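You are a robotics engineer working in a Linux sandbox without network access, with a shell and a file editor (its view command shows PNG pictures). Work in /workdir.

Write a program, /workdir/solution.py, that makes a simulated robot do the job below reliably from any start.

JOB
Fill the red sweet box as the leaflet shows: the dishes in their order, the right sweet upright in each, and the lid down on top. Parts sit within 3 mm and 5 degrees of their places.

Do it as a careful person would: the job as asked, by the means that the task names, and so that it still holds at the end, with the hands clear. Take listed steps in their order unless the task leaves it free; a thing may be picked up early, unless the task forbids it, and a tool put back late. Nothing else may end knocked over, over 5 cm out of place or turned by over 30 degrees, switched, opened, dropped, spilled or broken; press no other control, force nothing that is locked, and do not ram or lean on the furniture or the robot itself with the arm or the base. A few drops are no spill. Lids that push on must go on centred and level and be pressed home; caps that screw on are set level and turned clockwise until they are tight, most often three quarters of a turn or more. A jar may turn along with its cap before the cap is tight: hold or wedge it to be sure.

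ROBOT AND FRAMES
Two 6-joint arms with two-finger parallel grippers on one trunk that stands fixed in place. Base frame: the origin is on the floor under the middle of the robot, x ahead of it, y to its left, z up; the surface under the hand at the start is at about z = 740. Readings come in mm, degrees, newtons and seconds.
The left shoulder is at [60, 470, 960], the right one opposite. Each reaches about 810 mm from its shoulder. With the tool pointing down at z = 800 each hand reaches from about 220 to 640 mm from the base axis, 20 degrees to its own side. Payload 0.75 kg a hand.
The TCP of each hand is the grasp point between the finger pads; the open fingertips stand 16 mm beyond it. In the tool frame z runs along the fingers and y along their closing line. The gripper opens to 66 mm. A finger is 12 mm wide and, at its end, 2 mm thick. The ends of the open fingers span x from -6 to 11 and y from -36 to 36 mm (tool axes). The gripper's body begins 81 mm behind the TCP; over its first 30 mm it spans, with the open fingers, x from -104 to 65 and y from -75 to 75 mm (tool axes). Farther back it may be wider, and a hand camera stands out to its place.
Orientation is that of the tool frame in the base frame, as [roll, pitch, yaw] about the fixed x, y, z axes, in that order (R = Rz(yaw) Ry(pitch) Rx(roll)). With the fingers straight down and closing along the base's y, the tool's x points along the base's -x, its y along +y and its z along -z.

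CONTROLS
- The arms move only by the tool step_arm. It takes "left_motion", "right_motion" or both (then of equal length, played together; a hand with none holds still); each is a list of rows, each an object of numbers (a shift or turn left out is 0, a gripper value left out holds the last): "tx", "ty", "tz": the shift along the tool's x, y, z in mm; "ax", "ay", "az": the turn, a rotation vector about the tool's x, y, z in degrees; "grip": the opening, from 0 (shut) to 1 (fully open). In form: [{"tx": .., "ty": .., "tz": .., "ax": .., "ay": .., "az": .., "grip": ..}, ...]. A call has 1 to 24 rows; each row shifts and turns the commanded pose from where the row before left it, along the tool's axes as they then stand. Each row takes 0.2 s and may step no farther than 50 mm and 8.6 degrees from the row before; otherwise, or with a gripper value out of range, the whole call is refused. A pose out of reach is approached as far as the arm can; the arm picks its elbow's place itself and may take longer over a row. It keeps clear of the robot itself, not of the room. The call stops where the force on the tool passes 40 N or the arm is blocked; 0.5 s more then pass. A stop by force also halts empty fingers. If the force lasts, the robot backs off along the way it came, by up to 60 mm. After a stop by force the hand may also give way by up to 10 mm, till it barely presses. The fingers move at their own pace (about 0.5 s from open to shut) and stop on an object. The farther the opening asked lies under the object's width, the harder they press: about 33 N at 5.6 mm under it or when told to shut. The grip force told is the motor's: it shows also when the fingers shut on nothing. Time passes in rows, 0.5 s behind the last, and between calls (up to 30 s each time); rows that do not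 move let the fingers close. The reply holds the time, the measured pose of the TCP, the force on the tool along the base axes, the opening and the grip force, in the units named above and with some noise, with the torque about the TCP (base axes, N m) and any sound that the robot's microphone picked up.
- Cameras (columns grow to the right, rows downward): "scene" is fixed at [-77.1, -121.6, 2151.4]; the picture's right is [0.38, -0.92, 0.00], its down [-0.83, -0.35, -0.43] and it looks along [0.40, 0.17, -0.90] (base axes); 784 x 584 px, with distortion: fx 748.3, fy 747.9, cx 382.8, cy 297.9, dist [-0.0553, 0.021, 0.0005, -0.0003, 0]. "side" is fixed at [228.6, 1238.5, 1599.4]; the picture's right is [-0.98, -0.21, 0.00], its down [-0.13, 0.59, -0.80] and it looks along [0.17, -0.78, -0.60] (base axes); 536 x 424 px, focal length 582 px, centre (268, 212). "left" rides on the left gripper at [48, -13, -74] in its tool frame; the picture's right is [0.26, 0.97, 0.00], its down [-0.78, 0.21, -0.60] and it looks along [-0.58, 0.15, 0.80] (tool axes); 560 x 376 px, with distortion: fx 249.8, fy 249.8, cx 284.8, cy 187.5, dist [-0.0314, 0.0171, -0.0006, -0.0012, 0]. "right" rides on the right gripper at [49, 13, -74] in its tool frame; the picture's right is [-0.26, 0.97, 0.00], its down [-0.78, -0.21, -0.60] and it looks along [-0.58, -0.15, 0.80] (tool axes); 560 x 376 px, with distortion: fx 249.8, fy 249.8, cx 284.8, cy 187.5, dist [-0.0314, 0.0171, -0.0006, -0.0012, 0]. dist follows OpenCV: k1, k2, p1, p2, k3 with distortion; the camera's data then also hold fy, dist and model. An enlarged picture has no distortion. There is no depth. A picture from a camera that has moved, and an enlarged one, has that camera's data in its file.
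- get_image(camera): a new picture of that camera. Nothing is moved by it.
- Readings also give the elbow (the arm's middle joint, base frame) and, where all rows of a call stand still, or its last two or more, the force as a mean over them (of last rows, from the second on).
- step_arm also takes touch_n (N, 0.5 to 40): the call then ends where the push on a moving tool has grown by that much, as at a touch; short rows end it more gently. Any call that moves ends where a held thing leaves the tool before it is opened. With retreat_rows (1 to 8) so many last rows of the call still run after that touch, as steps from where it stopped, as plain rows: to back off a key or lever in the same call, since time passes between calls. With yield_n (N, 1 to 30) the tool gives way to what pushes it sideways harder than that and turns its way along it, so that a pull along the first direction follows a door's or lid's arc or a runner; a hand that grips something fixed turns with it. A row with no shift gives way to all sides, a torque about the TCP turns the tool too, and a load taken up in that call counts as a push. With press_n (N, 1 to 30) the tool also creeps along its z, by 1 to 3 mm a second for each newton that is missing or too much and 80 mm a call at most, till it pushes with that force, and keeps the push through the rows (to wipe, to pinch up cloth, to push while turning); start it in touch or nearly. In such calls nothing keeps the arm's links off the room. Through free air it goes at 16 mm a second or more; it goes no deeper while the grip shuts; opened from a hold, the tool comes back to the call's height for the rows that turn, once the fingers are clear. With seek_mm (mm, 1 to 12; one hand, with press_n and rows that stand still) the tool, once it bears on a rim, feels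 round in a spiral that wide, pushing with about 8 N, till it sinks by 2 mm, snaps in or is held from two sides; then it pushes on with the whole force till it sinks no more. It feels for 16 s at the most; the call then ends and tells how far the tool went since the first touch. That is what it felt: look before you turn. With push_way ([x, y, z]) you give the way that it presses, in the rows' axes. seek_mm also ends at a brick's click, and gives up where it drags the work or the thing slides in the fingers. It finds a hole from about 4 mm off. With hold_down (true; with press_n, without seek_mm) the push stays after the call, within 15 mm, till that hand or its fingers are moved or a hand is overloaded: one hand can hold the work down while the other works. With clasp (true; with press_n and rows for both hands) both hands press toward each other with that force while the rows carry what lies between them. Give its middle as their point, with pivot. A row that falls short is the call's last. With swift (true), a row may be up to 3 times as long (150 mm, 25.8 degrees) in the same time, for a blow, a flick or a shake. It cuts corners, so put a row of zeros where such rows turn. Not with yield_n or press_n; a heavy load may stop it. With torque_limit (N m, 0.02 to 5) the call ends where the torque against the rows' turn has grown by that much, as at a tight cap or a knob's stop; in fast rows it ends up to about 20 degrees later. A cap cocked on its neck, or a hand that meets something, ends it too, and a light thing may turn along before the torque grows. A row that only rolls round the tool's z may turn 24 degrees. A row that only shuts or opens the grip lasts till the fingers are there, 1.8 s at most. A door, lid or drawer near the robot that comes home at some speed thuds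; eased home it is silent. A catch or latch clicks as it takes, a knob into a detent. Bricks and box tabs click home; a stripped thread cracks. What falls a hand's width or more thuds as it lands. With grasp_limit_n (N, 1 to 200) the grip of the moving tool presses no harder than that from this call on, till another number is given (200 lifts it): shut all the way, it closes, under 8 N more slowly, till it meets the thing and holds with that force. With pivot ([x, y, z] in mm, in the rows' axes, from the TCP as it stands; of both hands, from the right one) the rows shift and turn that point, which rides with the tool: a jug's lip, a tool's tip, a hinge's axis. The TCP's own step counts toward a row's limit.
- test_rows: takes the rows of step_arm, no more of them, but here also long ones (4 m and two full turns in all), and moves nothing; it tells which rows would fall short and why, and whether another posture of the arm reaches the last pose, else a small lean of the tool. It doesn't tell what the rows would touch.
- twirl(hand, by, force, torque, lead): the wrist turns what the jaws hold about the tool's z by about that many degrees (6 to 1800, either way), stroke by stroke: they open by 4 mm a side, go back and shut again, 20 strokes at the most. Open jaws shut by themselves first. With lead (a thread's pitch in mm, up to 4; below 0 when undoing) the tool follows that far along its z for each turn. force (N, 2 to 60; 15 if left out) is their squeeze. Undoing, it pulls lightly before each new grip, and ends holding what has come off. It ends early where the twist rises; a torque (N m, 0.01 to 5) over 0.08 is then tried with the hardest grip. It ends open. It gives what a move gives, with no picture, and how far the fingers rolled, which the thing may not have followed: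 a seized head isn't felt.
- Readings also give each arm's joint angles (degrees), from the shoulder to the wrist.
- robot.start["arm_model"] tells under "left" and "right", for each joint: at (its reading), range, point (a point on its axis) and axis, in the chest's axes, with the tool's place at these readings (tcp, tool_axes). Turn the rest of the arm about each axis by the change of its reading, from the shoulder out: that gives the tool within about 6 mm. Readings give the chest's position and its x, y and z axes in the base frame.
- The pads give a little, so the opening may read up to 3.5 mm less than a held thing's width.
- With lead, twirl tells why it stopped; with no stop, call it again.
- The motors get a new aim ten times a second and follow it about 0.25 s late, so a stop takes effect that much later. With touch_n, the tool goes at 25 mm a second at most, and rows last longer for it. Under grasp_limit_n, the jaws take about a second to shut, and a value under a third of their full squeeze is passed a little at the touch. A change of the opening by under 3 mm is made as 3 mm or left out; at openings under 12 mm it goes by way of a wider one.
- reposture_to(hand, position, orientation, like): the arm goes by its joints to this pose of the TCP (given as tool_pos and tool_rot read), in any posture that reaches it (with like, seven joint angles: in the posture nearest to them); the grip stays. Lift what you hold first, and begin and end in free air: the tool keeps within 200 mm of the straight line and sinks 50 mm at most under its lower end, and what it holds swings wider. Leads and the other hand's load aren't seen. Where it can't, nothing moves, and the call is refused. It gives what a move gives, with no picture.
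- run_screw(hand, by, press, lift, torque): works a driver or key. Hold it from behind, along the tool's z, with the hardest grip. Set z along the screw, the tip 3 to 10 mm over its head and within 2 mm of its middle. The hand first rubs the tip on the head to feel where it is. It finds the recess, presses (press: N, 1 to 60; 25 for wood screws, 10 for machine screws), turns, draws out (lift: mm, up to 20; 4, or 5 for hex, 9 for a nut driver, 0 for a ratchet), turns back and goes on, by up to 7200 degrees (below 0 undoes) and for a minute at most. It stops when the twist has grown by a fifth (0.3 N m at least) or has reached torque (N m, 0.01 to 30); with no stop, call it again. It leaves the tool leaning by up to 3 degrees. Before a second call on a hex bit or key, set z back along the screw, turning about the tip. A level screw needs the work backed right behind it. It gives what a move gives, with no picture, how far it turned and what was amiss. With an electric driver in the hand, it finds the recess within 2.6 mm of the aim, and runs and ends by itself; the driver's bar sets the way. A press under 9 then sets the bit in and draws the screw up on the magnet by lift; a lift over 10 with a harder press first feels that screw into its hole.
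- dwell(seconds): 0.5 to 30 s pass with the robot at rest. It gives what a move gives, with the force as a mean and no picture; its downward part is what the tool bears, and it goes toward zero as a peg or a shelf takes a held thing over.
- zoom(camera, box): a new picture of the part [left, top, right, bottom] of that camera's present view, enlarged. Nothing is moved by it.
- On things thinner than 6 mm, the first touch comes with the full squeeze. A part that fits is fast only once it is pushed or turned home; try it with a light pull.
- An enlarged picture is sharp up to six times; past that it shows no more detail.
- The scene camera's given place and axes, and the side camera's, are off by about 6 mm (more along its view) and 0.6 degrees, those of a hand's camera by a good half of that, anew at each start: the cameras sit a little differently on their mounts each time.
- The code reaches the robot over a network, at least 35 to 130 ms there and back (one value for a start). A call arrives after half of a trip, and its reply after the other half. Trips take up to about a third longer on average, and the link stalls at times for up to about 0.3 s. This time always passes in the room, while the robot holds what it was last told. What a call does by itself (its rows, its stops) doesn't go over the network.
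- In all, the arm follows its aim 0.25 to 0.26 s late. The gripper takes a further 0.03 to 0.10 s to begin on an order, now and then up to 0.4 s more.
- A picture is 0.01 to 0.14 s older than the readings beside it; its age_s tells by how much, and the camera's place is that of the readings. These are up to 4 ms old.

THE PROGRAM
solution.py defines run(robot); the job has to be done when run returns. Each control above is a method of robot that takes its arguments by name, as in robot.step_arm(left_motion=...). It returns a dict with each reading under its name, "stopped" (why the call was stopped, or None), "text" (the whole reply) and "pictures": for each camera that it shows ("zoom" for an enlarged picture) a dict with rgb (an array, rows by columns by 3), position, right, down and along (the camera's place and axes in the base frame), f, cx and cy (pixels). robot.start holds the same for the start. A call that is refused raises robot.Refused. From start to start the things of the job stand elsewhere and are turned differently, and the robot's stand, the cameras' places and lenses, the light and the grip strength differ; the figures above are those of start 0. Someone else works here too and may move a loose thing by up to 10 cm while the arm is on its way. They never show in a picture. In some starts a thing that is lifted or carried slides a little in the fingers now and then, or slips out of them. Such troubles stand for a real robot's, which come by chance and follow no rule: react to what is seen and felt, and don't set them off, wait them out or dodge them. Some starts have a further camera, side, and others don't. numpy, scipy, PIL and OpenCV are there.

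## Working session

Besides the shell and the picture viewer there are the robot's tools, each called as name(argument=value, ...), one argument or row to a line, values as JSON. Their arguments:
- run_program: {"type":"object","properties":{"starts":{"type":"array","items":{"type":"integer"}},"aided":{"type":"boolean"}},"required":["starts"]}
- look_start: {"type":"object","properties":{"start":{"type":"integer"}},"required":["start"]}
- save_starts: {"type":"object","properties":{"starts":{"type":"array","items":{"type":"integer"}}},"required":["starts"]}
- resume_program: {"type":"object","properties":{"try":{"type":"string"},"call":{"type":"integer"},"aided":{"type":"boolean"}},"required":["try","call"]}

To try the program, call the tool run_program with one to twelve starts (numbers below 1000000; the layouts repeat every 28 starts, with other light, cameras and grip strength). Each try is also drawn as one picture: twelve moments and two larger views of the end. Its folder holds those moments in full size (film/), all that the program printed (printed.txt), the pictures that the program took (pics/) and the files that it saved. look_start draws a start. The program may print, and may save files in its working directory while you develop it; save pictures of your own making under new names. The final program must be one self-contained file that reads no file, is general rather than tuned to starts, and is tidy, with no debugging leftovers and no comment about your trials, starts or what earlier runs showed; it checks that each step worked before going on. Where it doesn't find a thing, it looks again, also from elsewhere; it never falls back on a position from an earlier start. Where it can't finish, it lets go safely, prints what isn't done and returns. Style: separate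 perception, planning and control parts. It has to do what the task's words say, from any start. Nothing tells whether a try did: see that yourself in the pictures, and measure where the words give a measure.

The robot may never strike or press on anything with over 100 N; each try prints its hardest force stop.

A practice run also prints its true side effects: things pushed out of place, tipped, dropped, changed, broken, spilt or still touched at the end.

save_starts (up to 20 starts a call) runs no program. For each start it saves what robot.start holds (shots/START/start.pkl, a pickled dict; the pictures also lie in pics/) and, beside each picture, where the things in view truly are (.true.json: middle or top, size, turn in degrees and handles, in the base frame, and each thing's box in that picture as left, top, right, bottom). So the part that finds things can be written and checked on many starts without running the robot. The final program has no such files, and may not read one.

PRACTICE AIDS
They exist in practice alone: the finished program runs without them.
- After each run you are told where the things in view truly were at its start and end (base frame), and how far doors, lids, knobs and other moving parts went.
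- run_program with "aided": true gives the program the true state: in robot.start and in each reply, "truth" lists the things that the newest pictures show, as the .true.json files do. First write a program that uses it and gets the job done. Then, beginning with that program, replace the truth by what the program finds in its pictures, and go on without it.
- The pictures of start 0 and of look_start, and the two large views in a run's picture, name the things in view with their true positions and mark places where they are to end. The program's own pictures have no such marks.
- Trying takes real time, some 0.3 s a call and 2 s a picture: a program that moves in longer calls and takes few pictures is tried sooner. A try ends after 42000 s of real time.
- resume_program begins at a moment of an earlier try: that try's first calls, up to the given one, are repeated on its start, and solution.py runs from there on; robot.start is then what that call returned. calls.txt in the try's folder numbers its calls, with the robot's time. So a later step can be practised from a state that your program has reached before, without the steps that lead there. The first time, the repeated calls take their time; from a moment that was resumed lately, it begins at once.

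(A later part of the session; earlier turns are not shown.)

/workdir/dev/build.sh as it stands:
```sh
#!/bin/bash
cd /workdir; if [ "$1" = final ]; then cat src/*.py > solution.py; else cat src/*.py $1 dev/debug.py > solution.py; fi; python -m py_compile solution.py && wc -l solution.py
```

```bash
cd /workdir && cat src/j_job.py src/i_skills.py
```

```text
# ======================================================================================
# The job
# ======================================================================================

MOST_TRIES = 14
FAILED_FITS = (ValueError, LookupError, ArithmeticError, cv2.error)  # where a picture shows too little


class Job(Skills):
    def __init__(self, robot):
        super().__init__(robot)
        self.tries, self.placings = collections.Counter(), collections.Counter()
        self.accepted = set()
        self.audited, self.setbacks = False, 0

    def first_slot(self):
        """The green dish's slot: where it sits, or else that on the near left."""
        for slot in range(6) if "green" in self.world.children("box") else ():
            if norm(twist_between(slot_pose(slot), self.world.place("green", "box"))) < 10:
                return slot
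        return round((yaw_of(self.world.place("box")) - 30) / 60)

    def goal(self, name):
        if name in SWEETS:
            dish = DISH_OF[name]
            spot = self.goal(dish).local[:3, 3]
            if dish in self.world.things:
                spot[:2] += np.clip(self.world.place(dish, "box")[:2, 3] - spot[:2], -1, 1) / 2
            return Goal("box", pose(spot + UP * (DISH_FLOOR + SHAPES[name].waist)))
        if name in FANS:
            return Goal("box", slot_pose(self.first_slot() + FANS.index(name)))
        return Goal("box", pose(UP * (BOX_FLANGE if name == "lid" else BOX_FLOOR)))

    def offset(self, name):
        place = inverse(self.goal(name).local) @ self.world.place(name, "box")
        return np.r_[place[:3, 3], tilt_of(place), wrap(yaw_of(place), SHAPES[name].symmetry or 1e-6)]

    def is_done(self, name):
        if name not in self.world.children("box") or name in self.world.doubted:
            return False
        x, y, z, tilt, yaw = self.offset(name)
        if name in SWEETS:
            slack = min(1.7 + 0.2 * self.placings[name] + 0.4 * (name in self.accepted), 2.6)
            return np.hypot(x, y) < slack and z < 4 and tilt < 15
        return np.hypot(x, y) < 2.4 and z < 1.8 and tilt < 3 and abs(yaw) < 4

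    def accept(self, name):
        """Notes that a thing is in its place, where a dish can only sit flat between the ribs."""
        self.accepted.add(name)
        if name not in SWEETS:
            place = self.world.place(name, "box")
            seat = pose(self.goal(name).local[:3, 3], about(2, yaw_of(place) - self.offset(name)[4]))
            self.world.pin(name, seat, (0.6, 0.6, 0.1, 0.1, 0.1, 0.8))

    def find(self, name):
        """Looks from above, then close to where the thing was last, then all over the table."""
        near = [functools.partial(self.examine, name)] * (name in self.world.last_seen and name in STEPS)
        for look in (self.survey, *near, self.survey, functools.partial(self.tour, name)):
            if name not in self.world.things:
                self.attempt(look)
        if name not in self.world.things:
            self.world.elusive.add(name)
            raise Setback(f"{name} is nowhere to be seen")

    def look_round(self):
        """Makes sure of where all things are."""
        self.park()
        if not self.eyes.all_in_place():
            self.survey()
        for name in ("box",) + STEPS[::-1]:
            if name not in self.world.elusive:
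                self.find(name)

    def audit(self):
        """Looks the filled box over, and drops from mind whatever does not show in its place."""
        unseen = set(DISHES + SWEETS)
        for roll in (0, -100, 100):
            if unseen:
                shot = self.view(self.planner.nearer_hand("box"), "box", roll, 170)
                unseen = {name for name in unseen if not shot.proves(name)}
        for name in sorted(unseen):
            self.examine(name)
        self.audited = self.undone() == ["lid"]

    def unload(self, hand, name, wanted):
        """Sets down what the hand still holds: in its place if that is wanted and within reach."""
        goals = itertools.chain([self.goal(name)] if wanted else [], self.planner.stopovers(name, [hand], 6))
        for goal in goals:
            if self.planner.landing(hand, name, goal):
                return self.place(hand, name, goal)
        raise Setback(f"there is no place for {name}")

    def draw_box(self):
        shift, gain = self.planner.box_shift()
        excess = self.planner.span("left", self.world.place("box")) - EASY_REACH
        if excess > 30 and gain > min(WORTHWHILE_SLIDE, excess - 20):
            move = self.planner.box_handle(shift)
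            if move.name:
                self.slide_box(move, shift)

    def choose_move(self, name):
        if name in SWEETS and tilt_of(self.world.place(name)) > TOPPLED:
            return self.planner.righting_move(name)
        move = self.planner.next_move(name, self.goal(name))
        if move.cost > 9:
            move = min(move, self.planner.unblocking_move(), key=lambda choice: choice.cost)
        if move.cost > 9:
            clearing = self.planner.clearing_move(name, self.goal(name), move.cost - 1)
            move = clearing if clearing.name else move
        return move

    def step(self, name):
        """Makes one move that brings this thing nearer to its place."""
        self.recover()
        self.find("box")
        for hand in HANDS:
            for held in self.world.children(hand):
                return self.unload(hand, held, held == name and self.setbacks < 3)
        if name not in self.world.children("box") or self.setbacks:
            self.look_round()
        self.find(name)
        if name == "lid" and not self.audited:
            self.audit()
        if name in self.world.doubted or self.setbacks > 1:
            self.examine(name)
        if self.undone()[:1] != [name]:
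            return
        if name in DISHES and tilt_of(self.world.place(name)) > ON_EDGE:
            return self.tip_over(name)
        if name != "lid":
            self.draw_box()
        move = self.choose_move(name)
        if name == "lid" and move.cost > 12 and self.planner.remoteness(name) > LID_REACH + 40:
            return self.draw_lid()
        if move.name is None:
            raise Setback(f"there is no way to move {name}")
        self.pick(move)
        self.placings[name] += bool(move.goal.parent)
        self.place(move.hand, move.name, move.goal)

    def attempt(self, action):
        """Whether an action went through. Poses low down at which it failed are avoided after."""
        try:
            action()
            return True
        except (Setback, self.eyes.robot.Refused, *FAILED_FITS) as setback:
            print("Setback:", setback)
            self.planner.mishaps += [arm.tool for arm in self.arms.values() if arm.tool[2, 3] < TABLE_Z + 70]
            return False

    def recover(self):
        """Finds out whether the hands still hold what they held, and lifts them clear."""
        for hand, arm in self.arms.items():
            rise = TABLE_Z + 85 - arm.tool[2, 3]
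            for name in self.world.children(hand):
                arm.grip(0, grasp_limit_n=handling(name).force)
                if not self.is_gripped(hand, name):
                    self.world.forget(name)
                    rise = max(rise, 0) + 40
            if rise > 15 and arm.opening > 10 and not self.world.children(hand):
                arm.grip(arm.opening - 3.5, grasp_limit_n=SOFT_GRIP)
                self.withdraw(hand)
            elif rise > 15:
                arm.line(shifted(arm.tool, UP * rise))

    def undone(self):
        steps = ("lid",) if self.audited else STEPS
        done = [name for name in steps if self.is_done(name)]
        self.accepted &= set(done)
        for name in done:
            if name not in self.accepted:
                self.accept(name)
        return [name for name in steps if name not in done]

    def prepare(self):
        self.find("box")
        for hand in HANDS[::-1]:
            self.calibrate(hand)

    def finish(self):
        """Sets down what is still held, and takes the hands clear."""
        self.recover()
        for hand in HANDS:
            for held in self.world.children(hand):
                self.unload(hand, held, False)
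        self.park()

    def insist(self, action):
        return any(self.attempt(action) for _ in range(3))

    def do(self):
        ready = self.insist(self.prepare)
        while ready and self.undone() and self.tries[self.undone()[0]] < MOST_TRIES:
            name = self.undone()[0]
            self.tries[name] += 1
            self.setbacks = 0 if self.attempt(functools.partial(self.step, name)) else self.setbacks + 1
        self.insist(self.finish)
        print("Not in place: " + ", ".join(self.undone()) if self.undone() else "The box is filled and shut.")


def run(robot):
    Job(robot).do()


# ======================================================================================
# Control: picking, placing and sliding, each checked by the hand's camera
# ======================================================================================

PARKED = {hand: backward(pose(heading(angle) * 280 + UP * 40, about(2, angle) @ DOWNWARD))
          for hand, angle in zip(HANDS, (-82, 82))}
ASIDE = {"left": 5.0, "right": 12.0}
LOOKING_HEIGHT = 52.0


def backed_off(tool, distance):
    return tool @ pose((0, 0, -distance))


class Skills:
    def __init__(self, robot):
        self.world = World()
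        self.world.read(robot.start)
        self.eyes = Eyes(robot, self.world)
        self.planner = Planner(self.world)
        self.arms = {hand: Arm(robot, self.world, hand) for hand in HANDS}

    def park(self, hands=HANDS[::-1]):
        for hand in hands:
            if np.abs(self.world.joints(hand) - PARKED[hand]).max() > 6:
                self.arms[hand].follow(self.planner.path(hand, PARKED[hand]), 40)

    def travel(self, hand, tool, opening=None):
        self.park([other for other in HANDS if other != hand])
        joints = np.clip(self.world.joints_within_reach(hand, tool), *JOINT_STOPS)
        pace = 28 if self.world.children(hand) else 40
        self.arms[hand].follow(self.planner.path(hand, joints), pace, opening)

    def survey(self):
        """Looks the table over from above. A hand that holds something stays over the table."""
        self.park([hand for hand in HANDS if not self.world.children(hand)])
        wanted = list(SHAPES)
        for hand in HANDS:
            if self.world.children(hand):
                self.arms[hand].follow(self.planner.path(hand, np.r_[ASIDE[hand], self.world.joints(hand)[1:]]), 28)
                wanted = ["box"]
        self.eyes.survey(wanted)

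    def tour(self, name):
        """Looks for a thing with the hands' cameras, piece by piece of the table."""
        for area in patches(3, 6):
            spot = np.array([area[:2].mean(), area[2:].mean(), TABLE_Z])
            hand = HANDS[int(spot[1] < 0)]
            if name not in self.world.things and not self.world.children(hand):
                self.travel(hand, self.viewpoint(hand, spot, 0, 0, 190), FULL_OPENING)
                self.eyes.discover([name], [(self.eyes.look(hand), area)])

    def viewpoint(self, hand, spot, roll, tilt, distance):
        outward = (spot - SHOULDER[hand]) * (1, 1, 0)
        angle = np.degrees(np.arctan2(outward[1], outward[0])) + roll
        return grip_at(spot, angle, tilt, 0) @ pose((0.25 * distance, 0, -distance))

    def calibrate(self, hand):
        """Learns the arm's errors from views of the known things in varied postures."""
        spots = sorted((self.world.place(name)[:3, 3] for name in self.world.children(None)
                        if name in ("box", "lid") + FANS),
                       key=lambda spot: abs(norm((spot - SHOULDER[hand])[:2]) - 520))
        spots = [spot for spot in spots[:3] if norm((spot - SHOULDER[hand])[:2]) < 700] or spots[:1]
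        postures = ((0, 0), (-70, 0), (-130, 30), (70, 0), (130, 30))
        for (roll, tilt), spot in zip(postures, itertools.cycle(spots)):
            self.travel(hand, self.viewpoint(hand, spot, roll, tilt, 150), FULL_OPENING)
            if roll in (0, 70):
                self.eyes.look_at_fingers(hand)
            self.eyes.look(hand)

    def require(self, hand, name):
        if not self.eyes.look(hand, name).seen(name) and not self.eyes.look_closely(hand, name).seen(name):
            self.world.forget(name)
            raise Setback(f"{name} is not where it was")

    def view(self, hand, name, roll, distance):
        """Holds the hand's camera over a thing and studies its picture."""
        spot = self.world.whereabouts(name)[:3, 3] + UP * SHAPES[name].top
        self.travel(hand, self.viewpoint(hand, spot, roll, abs(roll) / 8, distance), FULL_OPENING)
        return self.eyes.look(hand, name)

    def go_round(self, name):
        """Views a thing from several sides, till three views agree. Tells whether its edges were
        found, and gives the planes that graze its colour."""
        world, hand, guess = self.world, self.planner.nearer_hand(name), self.world.whereabouts(name)
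        axes, merits, planes = np.vstack([guess[:3, 2], sphere_points(150)]), [], []
        if name in world.things:
            world.loosen(name, (1, 1, 6, 0, 0, 0))
        for roll in np.array((-100, 0, 100, 40, -40, -120)) * np.copysign(1, world.joints(hand)[5]):
            shot = self.view(hand, name, roll, 55 + 1.3 * SHAPES[name].radius + 30 * (name not in world.things))
            if name not in SWEETS:
                planes += shot.grazing_planes(name, guess)
            if shot.scores.get(name, 0) < 0.6 and shot.hunt(name, guess):
                merits = []
            if name in world.things:
                shot = self.eyes.look_closely(hand, name)
                merits += [name in SWEETS and shot.axis_merits(name, axes)] if shot.proves(name) else []
            if len(merits) == 3:
                break
        if name in SWEETS and len(merits) > 1:
            world.note_axis(name, axes, sum(merits))
        return len(merits) > 1, np.array(planes)

    def examine(self, name):
        """Makes sure of how a thing lies: by its edges, or else by the outline of its colour."""
        world, spot = self.world, self.world.whereabouts(name)[:3, 3]
        for _ in range(2):
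            found, planes = self.go_round(name)
            if not found:
                place, share = match_planes(SHAPES[name], planes) if len(planes) > 70 else (None, 0)
                if share < 0.6:
                    break
                world.perch(name, place, (2, 2, 3, 3, 3, 3))
                found = share > 0.82
            if found:
                return world.doubted.discard(name)
        world.forget(name)
        world.mirages.append((name, spot))
        raise Setback(f"{name} is not where it was")

    def reach_for(self, move):
        """Brings the open fingers round the thing."""
        world, arm, name = self.world, self.arms[move.hand], move.name
        planned = world.place(name) @ move.grip
        top = apply(world.place(name), SHAPES[name].faces)[..., 2].max() + 1
        if world.parents[name] == "box":
            top = max(top, TABLE_Z + BOX_FLOOR + FAN_DISH.top)
        above = (top + 9 - apply(planned, (0, 0, 16))[2]) / -planned[2, 2]
        self.travel(move.hand, backed_off(planned, above + 45), FULL_OPENING)
        for distance, opening in ((above, self.planner.approach_opening(name)), (0, None)):
            self.require(move.hand, name)
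            tool = world.place(name) @ move.grip
            if norm(twist_between(planned, tool)) > 14:
                raise Setback(f"{name} has moved")
            if not distance:
                arm.settle(backed_off(tool, above), 2.5)
            arm.settle(backed_off(tool, distance), 4.0 if distance else 1.2, opening)
        if arm.miss(tool) > 4.2 or arm.tool[2, 3] > tool[2, 3] + 3.5:
            world.nudge(name, 4)
            raise Setback(f"the fingers do not get round {name}")

    def pick(self, move):
        world, arm, name = self.world, self.arms[move.hand], move.name
        self.reach_for(move)
        arm.grip(0, grasp_limit_n=handling(name).force)
        if not self.is_gripped(move.hand, name):
            opening = arm.opening
            arm.grip(self.planner.approach_opening(name), grasp_limit_n=FULL_GRIP)
            world.nudge(name, 4)
            raise Setback(f"the fingers shut to {opening} mm on {name}")
        stray = twist_between(pose(), world.place(name, move.hand) @ move.grip) * (1, 0, 1, 0, 1, 0)
        world.hold(name, move.hand, twisted(pose(), stray) @ inverse(skewed(move.grip, -move.skew)))

    def is_gripped(self, hand, name):
        width = handling(name).width
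        return max(width - 8, 1.0) < self.arms[hand].opening < width + 3

    def check_hold(self, hand, name, *landmarks):
        """Sees how the thing sits in the fingers, and that the landmarks are in their places."""
        if not self.is_gripped(hand, name):
            raise Setback(f"{name} has slipped out of the fingers")
        self.world.nudge(name, 0.5)
        shot = self.eyes.look(hand, name, *landmarks)
        for landmark in landmarks:
            if landmark in shot.scores and not shot.seen(landmark):
                self.world.forget(landmark)
                raise Setback(f"{landmark} is not where it was")
        if name not in SWEETS and not shot.seen(name):
            self.world.nudge(name, 6)
            shot.study(name, alone=True)

    def place(self, hand, name, goal):
        """Carries the held thing to the goal and sets it down there."""
        world, arm, how = self.world, self.arms[hand], handling(name)
        far = goal.parent is None or norm((self.planner.pose_of(goal) - world.place(name))[:3, 3]) > 8
        if far:
            foot = apply(world.place(name), SHAPES[name].surface)[:, 2].min() - TABLE_Z
            arm.line(shifted(arm.tool, UP * max(25, LOOKING_HEIGHT - foot)))
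        self.check_hold(hand, name)
        landing = self.landing(hand, name, goal)

        def tool(height):
            return shifted(self.planner.pose_of(landing), UP * height) @ world.place(hand, name)

        if far:
            self.travel(hand, tool(LOOKING_HEIGHT))
            world.nudge("box", 0.5)
            self.check_hold(hand, name, *["box"] * bool(goal.parent))
            landing = self.landing(hand, name, goal, arm.tool)
            arm.settle(tool(LOOKING_HEIGHT - 15), 3.0)
        for _ in range(3):
            for _ in range(4 if goal.parent else 0):
                excess = arm.settle(tool(how.hover), how.tolerance)
                if excess and name in SWEETS:
                    landing = landing._replace(local=shifted(landing.local, UP * (excess + 2)))
                self.check_hold(hand, name)
                if not excess and arm.miss(tool(how.hover)) < how.tolerance + 1:
                    break
            arm.settle(tool(how.hover), how.tolerance if goal.parent else 3.0)
            if not how.hover:
                break
            arm.line(tool(0), pace=5, learn=False)
            self.check_hold(hand, name)
            if goal.parent is None or arm.tool[2, 3] - tool(0)[2, 3] < 3:
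                break
        may_tip = tilt_of(world.place(name)) > 20 or (goal.parent and name in SWEETS)
        self.let_go(hand, name)
        self.require(hand, name)
        if may_tip or not self.eyes.look_closely(hand, name).proves(name):
            self.examine(name)
        world.doubted.discard(name)

    def landing(self, hand, name, goal, near=None):
        landing = self.planner.landing(hand, name, goal, near)
        if landing is None:
            raise Setback(f"{name} cannot be set down as it is held")
        return landing

    def let_go(self, hand, name):
        world, arm = self.world, self.arms[hand]
        world.settle(name, world.place(name), 2.0)
        opening = max(handling(name).release, arm.opening + 4)
        arm.grip(opening, grasp_limit_n=FULL_GRIP)
        if arm.opening < opening - 1:  # the fingers are jammed in a dish, and would lift it
            arm.grip(min(arm.opening - 1, opening - 3.1), grasp_limit_n=handling(name).force)
        for other in ("box", DISH_OF.get(name)):
            if world.parents[name] == "box" and other in world.things:
                world.loosen(other, (0.5, 0.5, 0, 0, 0, 0.4))
        self.withdraw(hand)

    def withdraw(self, hand):
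        """Lifts the fingers out and opens them. A dish that hangs on them is put back."""
        arm = self.arms[hand]
        start = arm.tool
        for _ in range(3):
            arm.line(shifted(start, UP * 30))
            arm.grip(FULL_OPENING)
            if arm.opening > FULL_OPENING - 4:
                break
            arm.settle(shifted(start, UP * 3), 1.5)
            arm.grip(max(arm.opening - 5, 0), grasp_limit_n=SOFT_GRIP)
        arm.line(backed_off(arm.tool, 40))

    def tip_over(self, name):
        """Pushes a dish that stands on a wall over onto its bottom."""
        hand, place = self.planner.nearer_hand(name), self.world.place(name)
        rim = apply(place, SHAPES[name].outline.corners(z=SHAPES[name].top))
        top = rim[rim[:, 2] > rim[:, 2].max() - 12].mean(0)
        tool = self.viewpoint(hand, top + unit(rim.mean(0) - top) * 12, 0, -10, 0)
        way = -unit(place[:3, 2] * (1, 1, 0))
        self.travel(hand, shifted(tool, UP * 45 - way * 25), 0)
        self.arms[hand].settle(shifted(tool, -way * 25), 2.0)
        self.world.forget(name)
        self.arms[hand].line(shifted(tool, way * 28), pace=6, learn=False)
        self.withdraw(hand)

    def draw_lid(self):
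        """Draws the lid nearer, with the shut fingertips pressed on its top."""
        hand = self.planner.nearer_hand("lid")
        arm, place = self.arms[hand], self.world.place("lid")
        shift = self.planner.clear_shift("lid", hand, LID_REACH)[0]
        tool = self.viewpoint(hand, place[:3, 3] + unit(shift) * 68 + UP * SHAPES["lid"].top, 0, -36, 0)
        self.travel(hand, shifted(tool, UP * 45), 0)
        arm.settle(shifted(tool, UP * 4), 2.0)
        self.world.settle("lid", shifted(place, shift), 8.0)
        for way in (0, shift):
            arm.line(shifted(tool, way - UP * 12), pace=6, learn=False)
        self.withdraw(hand)

    def slide_box(self, move, shift):
        world, arm = self.world, self.arms[move.hand]
        self.reach_for(move)
        arm.grip(0, grasp_limit_n=FULL_GRIP)
        start = arm.tool
        try:
            arm.line(shifted(start, shift + UP), pace=8, learn=False)
        finally:
            arm.grip(handling(move.name).release)
            slid = shifted(world.place("box"), (arm.tool[:3, 3] - start[:3, 3]) * (1, 1, 0))
            world.put("box", None, slid, (5, 5, 0.15, 0.1, 0.1, 3))
        self.withdraw(move.hand)
        self.require(move.hand, "box")
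```

```bash
cd /workdir && dev/build.sh final && cp solution.py dev/final_b.py && awk 'length>120' solution.py | wc -l
```

```text
2549 solution.py
0
```

run_program(
  starts=[26,27,43,45,56,60],
  aided=false,
)

```text
start 26: the program ran to its end; ended at 949 s after 687 calls; force stops 0; side effects: none; picture: runs/024_start26/film.png
truly, at the start (base frame, mm): lacquer sweet box middle [495.0, 101.0, 748.0], turned -80.0 degrees; white centre dish middle [309.0, 159.0, 753.0], turned -85.0 degrees; pink fan dish middle [431.0, 412.0, 753.0], turned 71.0 degrees; yellow fan dish middle [291.0, 266.0, 753.0], turned -81.0 degrees; green fan dish middle [588.0, 296.0, 753.0], turned -179.0 degrees; blue fan dish middle [299.0, 402.0, 753.0], turned -80.0 degrees; orange fan dish middle [437.0, 285.0, 753.0], turned -82.0 degrees; purple fan dish middle [567.0, 413.0, 753.0], turned -88.0 degrees; small mooncake middle [395.0, -304.0, 755.0], turned 59.0 degrees; green tea cake middle [299.0, 28.0, 753.0], turned -88.0 degrees; taro cake middle [391.0, -391.0, 749.0], turned 154.0 degrees; red foil sweet middle [344.0, 91.0, 756.0], turned 115.0 degrees; sesame ball middle [328.0, -106.0, 759.0], turned -18.0 degrees; almond cake middle [314.0, -228.0, 748.0], turned 98.0 degrees; peach bun middle [381.0, -178.0, 760.0], turned -74.0 degrees; sweet box lid middle [558.0, -211.0, 770.0], turned -93.0 degrees
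truly, at the end (base frame, mm): lacquer sweet box middle [464.0, 128.0, 748.0], turned -81.0 degrees; white centre dish middle [463.0, 128.0, 758.0], turned -80.0 degrees; pink fan dish middle [525.0, 138.0, 758.0], turned -81.0 degrees; yellow fan dish middle [486.0, 186.0, 758.0], turned -21.0 degrees; green fan dish middle [424.0, 176.0, 758.0], turned 39.0 degrees; blue fan dish middle [403.0, 118.0, 758.0], turned 99.0 degrees; orange fan dish middle [442.0, 69.0, 758.0], turned 160.0 degrees; purple fan dish middle [503.0, 80.0, 758.0], turned -141.0 degrees; small mooncake middle [464.0, 128.0, 758.0], turned 128.0 degrees; green tea cake middle [524.0, 138.0, 758.0], turned -50.0 degrees; taro cake middle [486.0, 186.0, 758.0], turned -161.0 degrees; red foil sweet middle [424.0, 176.0, 759.0], turned 125.0 degrees; sesame ball middle [404.0, 117.0, 762.0], turned 28.0 degrees; almond cake middle [442.0, 69.0, 757.0], turned 24.0 degrees; peach bun middle [502.0, 80.0, 763.0], turned -36.0 degrees; sweet box lid middle [465.0, 127.0, 779.0], turned -21.0 degrees
The box is filled and shut.

start 27: the program ran to its end; ended at 1117 s after 787 calls; force stops 0; side effects: none; picture: runs/024_start27/film.png
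truly, at the start (base frame, mm): lacquer sweet box middle [504.0, 75.0, 748.0], turned -89.0 degrees; white centre dish middle [288.0, 176.0, 753.0], turned 3.0 degrees; pink fan dish middle [446.0, 430.0, 753.0], turned 99.0 degrees; yellow fan dish middle [326.0, 279.0, 753.0], turned -150.0 degrees; green fan dish middle [559.0, 277.0, 753.0], turned -84.0 degrees; blue fan dish middle [303.0, 431.0, 753.0], turned -70.0 degrees; orange fan dish middle [449.0, 284.0, 753.0], turned -91.0 degrees; purple fan dish middle [689.0, 441.0, 753.0], turned 39.0 degrees; small mooncake middle [386.0, -303.0, 755.0], turned -171.0 degrees; green tea cake middle [373.0, -122.0, 754.0], turned -69.0 degrees; taro cake middle [466.0, -444.0, 749.0], turned 53.0 degrees; red foil sweet middle [301.0, 59.0, 756.0], turned -100.0 degrees; sesame ball middle [377.0, -229.0, 759.0], turned 119.0 degrees; almond cake middle [396.0, -402.0, 748.0], turned -31.0 degrees; peach bun middle [362.0, 1.0, 757.0], turned -133.0 degrees; sweet box lid middle [542.0, -197.0, 770.0], turned -86.0 degrees
truly, at the end (base frame, mm): lacquer sweet box middle [447.0, 123.0, 748.0], turned -89.0 degrees; white centre dish middle [447.0, 124.0, 758.0], turned 32.0 degrees; pink fan dish middle [509.0, 124.0, 758.0], turned -89.0 degrees; yellow fan dish middle [478.0, 178.0, 758.0], turned -29.0 degrees; green fan dish middle [415.0, 176.0, 758.0], turned 31.0 degrees; blue fan dish middle [385.0, 122.0, 758.0], turned 92.0 degrees; orange fan dish middle [417.0, 69.0, 758.0], turned 151.0 degrees; purple fan dish middle [479.0, 71.0, 758.0], turned -149.0 degrees; small mooncake middle [446.0, 123.0, 758.0], turned -115.0 degrees; green tea cake middle [509.0, 124.0, 758.0], turned -23.0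 degrees; taro cake middle [476.0, 179.0, 758.0], turned 111.0 degrees; red foil sweet middle [414.0, 177.0, 759.0], turned -77.0 degrees; sesame ball middle [385.0, 121.0, 762.0], turned 180.0 degrees; almond cake middle [417.0, 69.0, 757.0], turned -46.0 degrees; peach bun middle [478.0, 70.0, 763.0], turned -142.0 degrees; sweet box lid middle [448.0, 124.0, 779.0], turned -89.0 degrees
The box is filled and shut.

start 43: the program ran to its end; ended at 1262 s after 893 calls; force stops 0; side effects: none; picture: runs/024_start43/film.png
truly, at the start (base frame, mm): lacquer sweet box middle [492.0, 3.0, 748.0], turned -96.0 degrees; white centre dish middle [345.0, 121.0, 753.0], turned 11.0 degrees; pink fan dish middle [560.0, 417.0, 753.0], turned -114.0 degrees; yellow fan dish middle [392.0, 247.0, 753.0], turned -108.0 degrees; green fan dish middle [618.0, 248.0, 753.0], turned -81.0 degrees; blue fan dish middle [429.0, 374.0, 753.0], turned 59.0 degrees; orange fan dish middle [507.0, 212.0, 753.0], turned -99.0 degrees; purple fan dish middle [743.0, 341.0, 753.0], turned -127.0 degrees; small mooncake middle [337.0, -548.0, 749.0], turned -172.0 degrees; green tea cake middle [287.0, -42.0, 753.0], turned 147.0 degrees; taro cake middle [251.0, -229.0, 749.0], turned -100.0 degrees; red foil sweet middle [286.0, 20.0, 750.0], turned 33.0 degrees; sesame ball middle [311.0, -252.0, 759.0], turned 140.0 degrees; almond cake middle [331.0, -307.0, 753.0], turned -82.0 degrees; peach bun middle [315.0, -162.0, 760.0], turned 132.0 degrees; sweet box lid middle [473.0, -288.0, 770.0], turned -96.0 degrees
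truly, at the end (base frame, mm): lacquer sweet box middle [482.0, 191.0, 748.0], turned -97.0 degrees; white centre dish middle [482.0, 191.0, 758.0], turned 83.0 degrees; pink fan dish middle [544.0, 182.0, 758.0], turned -97.0 degrees; yellow fan dish middle [520.0, 241.0, 758.0], turned -37.0 degrees; green fan dish middle [458.0, 250.0, 758.0], turned 23.0 degrees; blue fan dish middle [420.0, 199.0, 758.0], turned 83.0 degrees; orange fan dish middle [444.0, 142.0, 758.0], turned 143.0 degrees; purple fan dish middle [506.0, 134.0, 758.0], turned -157.0 degrees; small mooncake middle [482.0, 191.0, 758.0], turned -45.0 degrees; green tea cake middle [544.0, 182.0, 758.0], turned -156.0 degrees; taro cake middle [520.0, 241.0, 758.0], turned -93.0 degrees; red foil sweet middle [458.0, 251.0, 759.0], turned 107.0 degrees; sesame ball middle [421.0, 199.0, 762.0], turned -175.0 degrees; almond cake middle [443.0, 141.0, 757.0], turned -20.0 degrees; peach bun middle [507.0, 135.0, 763.0], turned 163.0 degrees; sweet box lid middle [482.0, 192.0, 779.0], turned -37.0 degrees
The box is filled and shut.

start 45: the program ran to its end; ended at 1658 s after 1118 calls; force stops 0; side effects: none; picture: runs/024_start45/film.png
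truly, at the start (base frame, mm): lacquer sweet box middle [531.0, -30.0, 748.0], turned -104.0 degrees; white centre dish middle [362.0, 105.0, 753.0], turned -90.0 degrees; pink fan dish middle [562.0, 338.0, 753.0], turned -110.0 degrees; yellow fan dish middle [409.0, 261.0, 753.0], turned 6.0 degrees; green fan dish middle [635.0, 209.0, 753.0], turned -88.0 degrees; blue fan dish middle [435.0, 399.0, 753.0], turned -101.0 degrees; orange fan dish middle [528.0, 180.0, 753.0], turned -103.0 degrees; purple fan dish middle [754.0, 347.0, 753.0], turned 25.0 degrees; small mooncake middle [308.0, -281.0, 755.0], turned -51.0 degrees; green tea cake middle [271.0, -376.0, 753.0], turned -7.0 degrees; taro cake middle [428.0, -542.0, 749.0], turned -23.0 degrees; red foil sweet middle [377.0, 1.0, 756.0], turned -100.0 degrees; sesame ball middle [321.0, -198.0, 759.0], turned -113.0 degrees; almond cake middle [256.0, -497.0, 748.0], turned 68.0 degrees; peach bun middle [270.0, -113.0, 754.0], turned -85.0 degrees; sweet box lid middle [485.0, -314.0, 770.0], turned -96.0 degrees
truly, at the end (base frame, mm): lacquer sweet box middle [486.0, 184.0, 748.0], turned -105.0 degrees; white centre dish middle [485.0, 184.0, 758.0], turned -105.0 degrees; pink fan dish middle [545.0, 167.0, 758.0], turned -105.0 degrees; yellow fan dish middle [530.0, 227.0, 758.0], turned -45.0 degrees; green fan dish middle [469.0, 244.0, 758.0], turned 15.0 degrees; blue fan dish middle [426.0, 200.0, 758.0], turned 75.0 degrees; orange fan dish middle [442.0, 139.0, 758.0], turned 135.0 degrees; purple fan dish middle [502.0, 124.0, 758.0], turned -165.0 degrees; small mooncake middle [485.0, 184.0, 758.0], turned 41.0 degrees; green tea cake middle [546.0, 168.0, 758.0], turned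 -32.0 degrees; taro cake middle [529.0, 227.0, 758.0], turned 16.0 degrees; red foil sweet middle [470.0, 245.0, 759.0], turned -56.0 degrees; sesame ball middle [426.0, 200.0, 762.0], turned -73.0 degrees; almond cake middle [443.0, 138.0, 757.0], turned 180.0 degrees; peach bun middle [502.0, 123.0, 763.0], turned -101.0 degrees; sweet box lid middle [486.0, 183.0, 779.0], turned -45.0 degrees
Setback: green is not where it was
Setback: green is not where it was
Setback: green is nowhere to be seen
The box is filled and shut.

start 56: the program ran to its end; ended at 1155 s after 831 calls; force stops 0; side effects: none; picture: runs/024_start56/film.png
truly, at the start (base frame, mm): lacquer sweet box middle [552.0, 136.0, 748.0], turned -84.0 degrees; white centre dish middle [386.0, 155.0, 753.0], turned -59.0 degrees; pink fan dish middle [475.0, 516.0, 753.0], turned -106.0 degrees; yellow fan dish middle [383.0, 319.0, 753.0], turned 118.0 degrees; green fan dish middle [557.0, 375.0, 753.0], turned -84.0 degrees; blue fan dish middle [372.0, 483.0, 753.0], turned -75.0 degrees; orange fan dish middle [477.0, 367.0, 753.0], turned -88.0 degrees; purple fan dish middle [669.0, 501.0, 753.0], turned 17.0 degrees; small mooncake middle [657.0, -70.0, 749.0], turned 71.0 degrees; green tea cake middle [292.0, 331.0, 749.0], turned -47.0 degrees; taro cake middle [379.0, -366.0, 755.0], turned 97.0 degrees; red foil sweet middle [329.0, 72.0, 754.0], turned -114.0 degrees; sesame ball middle [417.0, -18.0, 753.0], turned -68.0 degrees; almond cake middle [504.0, -55.0, 748.0], turned -47.0 degrees; peach bun middle [332.0, -96.0, 757.0], turned 156.0 degrees; sweet box lid middle [599.0, -239.0, 770.0], turned 10.0 degrees
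truly, at the end (base frame, mm): lacquer sweet box middle [488.0, 191.0, 748.0], turned -84.0 degrees; white centre dish middle [487.0, 191.0, 758.0], turned -84.0 degrees; pink fan dish middle [549.0, 198.0, 758.0], turned -84.0 degrees; yellow fan dish middle [514.0, 247.0, 758.0], turned -24.0 degrees; green fan dish middle [451.0, 241.0, 758.0], turned 36.0 degrees; blue fan dish middle [427.0, 184.0, 758.0], turned 96.0 degrees; orange fan dish middle [463.0, 133.0, 758.0], turned 156.0 degrees; purple fan dish middle [524.0, 141.0, 758.0], turned -144.0 degrees; small mooncake middle [487.0, 192.0, 758.0], turned 84.0 degrees; green tea cake middle [548.0, 199.0, 758.0], turned -79.0 degrees; taro cake middle [513.0, 249.0, 758.0], turned -175.0 degrees; red foil sweet middle [452.0, 242.0, 759.0], turned -72.0 degrees; sesame ball middle [427.0, 184.0, 762.0], turned -46.0 degrees; almond cake middle [463.0, 133.0, 757.0], turned 50.0 degrees; peach bun middle [524.0, 140.0, 763.0], turned -173.0 degrees; sweet box lid middle [488.0, 191.0, 779.0], turned 96.0 degrees
Setback: purple is not where it was
Setback: the right arm fell short
Setback: the left arm fell short
The box is filled and shut.

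start 60: the program ran to its end; ended at 1308 s after 869 calls; force stops 0; side effects: none; picture: runs/024_start60/film.png
truly, at the start (base frame, mm): lacquer sweet box middle [525.0, 29.0, 748.0], turned -90.0 degrees; white centre dish middle [318.0, 106.0, 753.0], turned 101.0 degrees; pink fan dish middle [535.0, 405.0, 753.0], turned 102.0 degrees; yellow fan dish middle [355.0, 225.0, 753.0], turned 96.0 degrees; green fan dish middle [566.0, 217.0, 753.0], turned -89.0 degrees; blue fan dish middle [351.0, 381.0, 753.0], turned -86.0 degrees; orange fan dish middle [475.0, 242.0, 753.0], turned -102.0 degrees; purple fan dish middle [743.0, 273.0, 753.0], turned -108.0 degrees; small mooncake middle [346.0, -469.0, 749.0], turned 16.0 degrees; green tea cake middle [651.0, -143.0, 749.0], turned -8.0 degrees; taro cake middle [336.0, -376.0, 755.0], turned -67.0 degrees; red foil sweet middle [332.0, 3.0, 756.0], turned 21.0 degrees; sesame ball middle [532.0, -212.0, 753.0], turned 140.0 degrees; almond cake middle [373.0, -254.0, 754.0], turned -93.0 degrees; peach bun middle [315.0, -70.0, 757.0], turned 133.0 degrees; sweet box lid middle [525.0, -367.0, 770.0], turned 91.0 degrees
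truly, at the end (base frame, mm): lacquer sweet box middle [460.0, 153.0, 748.0], turned -90.0 degrees; white centre dish middle [459.0, 153.0, 758.0], turned 150.0 degrees; pink fan dish middle [523.0, 152.0, 758.0], turned -90.0 degrees; yellow fan dish middle [490.0, 206.0, 758.0], turned -31.0 degrees; green fan dish middle [429.0, 208.0, 758.0], turned 30.0 degrees; blue fan dish middle [398.0, 153.0, 758.0], turned 90.0 degrees; orange fan dish middle [428.0, 99.0, 758.0], turned 150.0 degrees; purple fan dish middle [491.0, 100.0, 758.0], turned -150.0 degrees; small mooncake middle [460.0, 152.0, 758.0], turned 72.0 degrees; green tea cake middle [522.0, 153.0, 758.0], turned 0.0 degrees; taro cake middle [491.0, 206.0, 758.0], turned -29.0 degrees; red foil sweet middle [428.0, 207.0, 759.0], turned 54.0 degrees; sesame ball middle [398.0, 153.0, 762.0], turned -152.0 degrees; almond cake middle [427.0, 99.0, 757.0], turned -123.0 degrees; peach bun middle [491.0, 100.0, 763.0], turned 179.0 degrees; sweet box lid middle [459.0, 152.0, 779.0], turned 150.0 degrees
Setback: mooncake is not where it was
The box is filled and shut.
```

View /workdir/runs/024_start45/film.png

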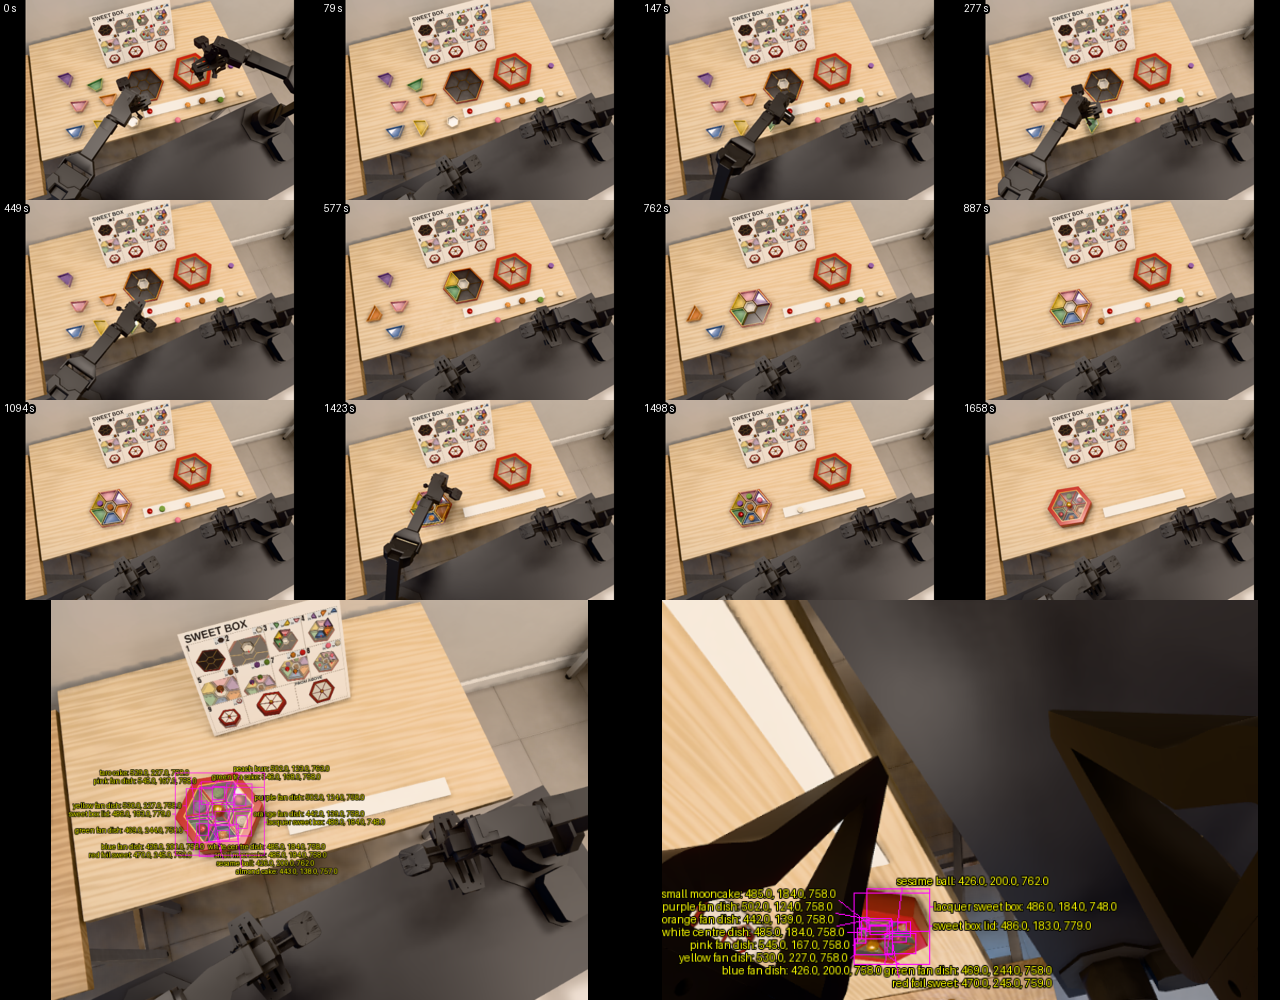

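```bash
cd /workdir/runs/024_start45 && ls . film && ls pics | head -5 && ls pics | wc -l && head -c 1500 calls.txt
```

```text
.:
calls.txt
film
film.png
pics
printed.txt
solution.py

film:
00_0s.png
01_79s.png
02_147s.png
03_277s.png
04_449s.png
05_577s.png
06_762s.png
07_887s.png
08_1094s.png
09_1423s.png
10_1498s.png
11_1658s.png
000_left.json
000_left.png
000_right.json
000_right.png
000_scene.json
1078
1 0.1 s get_image
2 0.3 s get_image
3 0.4 s get_image
4 3.6 s step_arm
5 6.9 s step_arm
6 7.0 s get_image
7 12.3 s zoom
8 12.4 s zoom
9 12.5 s zoom
10 12.7 s zoom
11 12.8 s zoom
12 12.9 s zoom
13 13.1 s zoom
14 13.2 s zoom
15 13.3 s zoom
16 13.5 s zoom
17 13.6 s zoom
18 13.8 s zoom
19 13.9 s zoom
20 14.0 s zoom
21 14.2 s zoom
22 29.8 s step_arm
23 29.9 s get_image
24 30.1 s zoom
25 30.3 s get_image
26 33.1 s step_arm
27 33.3 s get_image
28 37.0 s step_arm
29 37.1 s get_image
30 42.9 s step_arm
31 44.7 s step_arm
32 44.8 s get_image
33 44.9 s zoom
34 45.0 s get_image
35 47.7 s step_arm
36 47.8 s get_image
37 51.2 s step_arm
38 54.9 s step_arm
39 55.0 s get_image
40 55.2 s zoom
41 55.3 s get_image
42 58.8 s step_arm
43 58.9 s get_image
44 61.9 s step_arm
45 62.0 s get_image
46 67.7 s step_arm
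47 69.3 s step_arm
48 69.4 s get_image
49 69.5 s zoom
50 69.7 s get_image
51 72.2 s step_arm
52 72.3 s get_image
53 77.9 s step_arm
54 78.7 s step_arm
55 78.8 s get_image
56 79.2 s zoom
57 79.4 s zoom
58 85.2 s step_arm
59 85.3 s get_image
60 87.5 s step_arm
61 87.6 s get_image
62 89.1 s step_arm
63 90.1 s step_arm
64 92.2 s step_arm
65 92.3 s get_image
66 95.0 s step_arm
67 95.1 s get_image
68 96.5 s step_arm
69 98.0 s step_arm
70 98.9 s step_arm
71 99.0 s get_image
72 99.9 s step_arm
73 100.7 s step_arm
74 102.5 s step_arm
75 102.6 s get_image
76 103.7 s step_arm
77 105.3 s step_arm
78 106.5 s step_arm
79 108.3 s step_arm
80 108.5 s get_image
81 108.7 s zoom
82 114.2 s step_arm
83 115.1 # Notes (dev only)
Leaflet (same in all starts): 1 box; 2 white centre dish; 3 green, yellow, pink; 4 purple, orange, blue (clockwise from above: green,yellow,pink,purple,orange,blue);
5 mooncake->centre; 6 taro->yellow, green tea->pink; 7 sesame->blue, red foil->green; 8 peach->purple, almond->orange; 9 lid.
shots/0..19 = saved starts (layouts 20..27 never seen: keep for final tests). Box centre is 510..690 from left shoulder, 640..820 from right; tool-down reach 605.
Arm = ViperX/ALOHA2 (upper 300+60 offset, fore 300, wrist->TCP 200); dev/base.py has fk/ik + experiment helper X. Calls start from last COMMANDED pose.
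Joint hysteresis (q-qcmd, deg): q1 +-.36, q2 .7+-.8, q3 -.25+-.55, q4..6 +-.25; decaying dither (8 rows) gives ~0.8mm sigma. runs/004_start0 has close-ups (*.png+*.pkl).
Keep prints short (run_program replies are long). Sim runs about real time.
```

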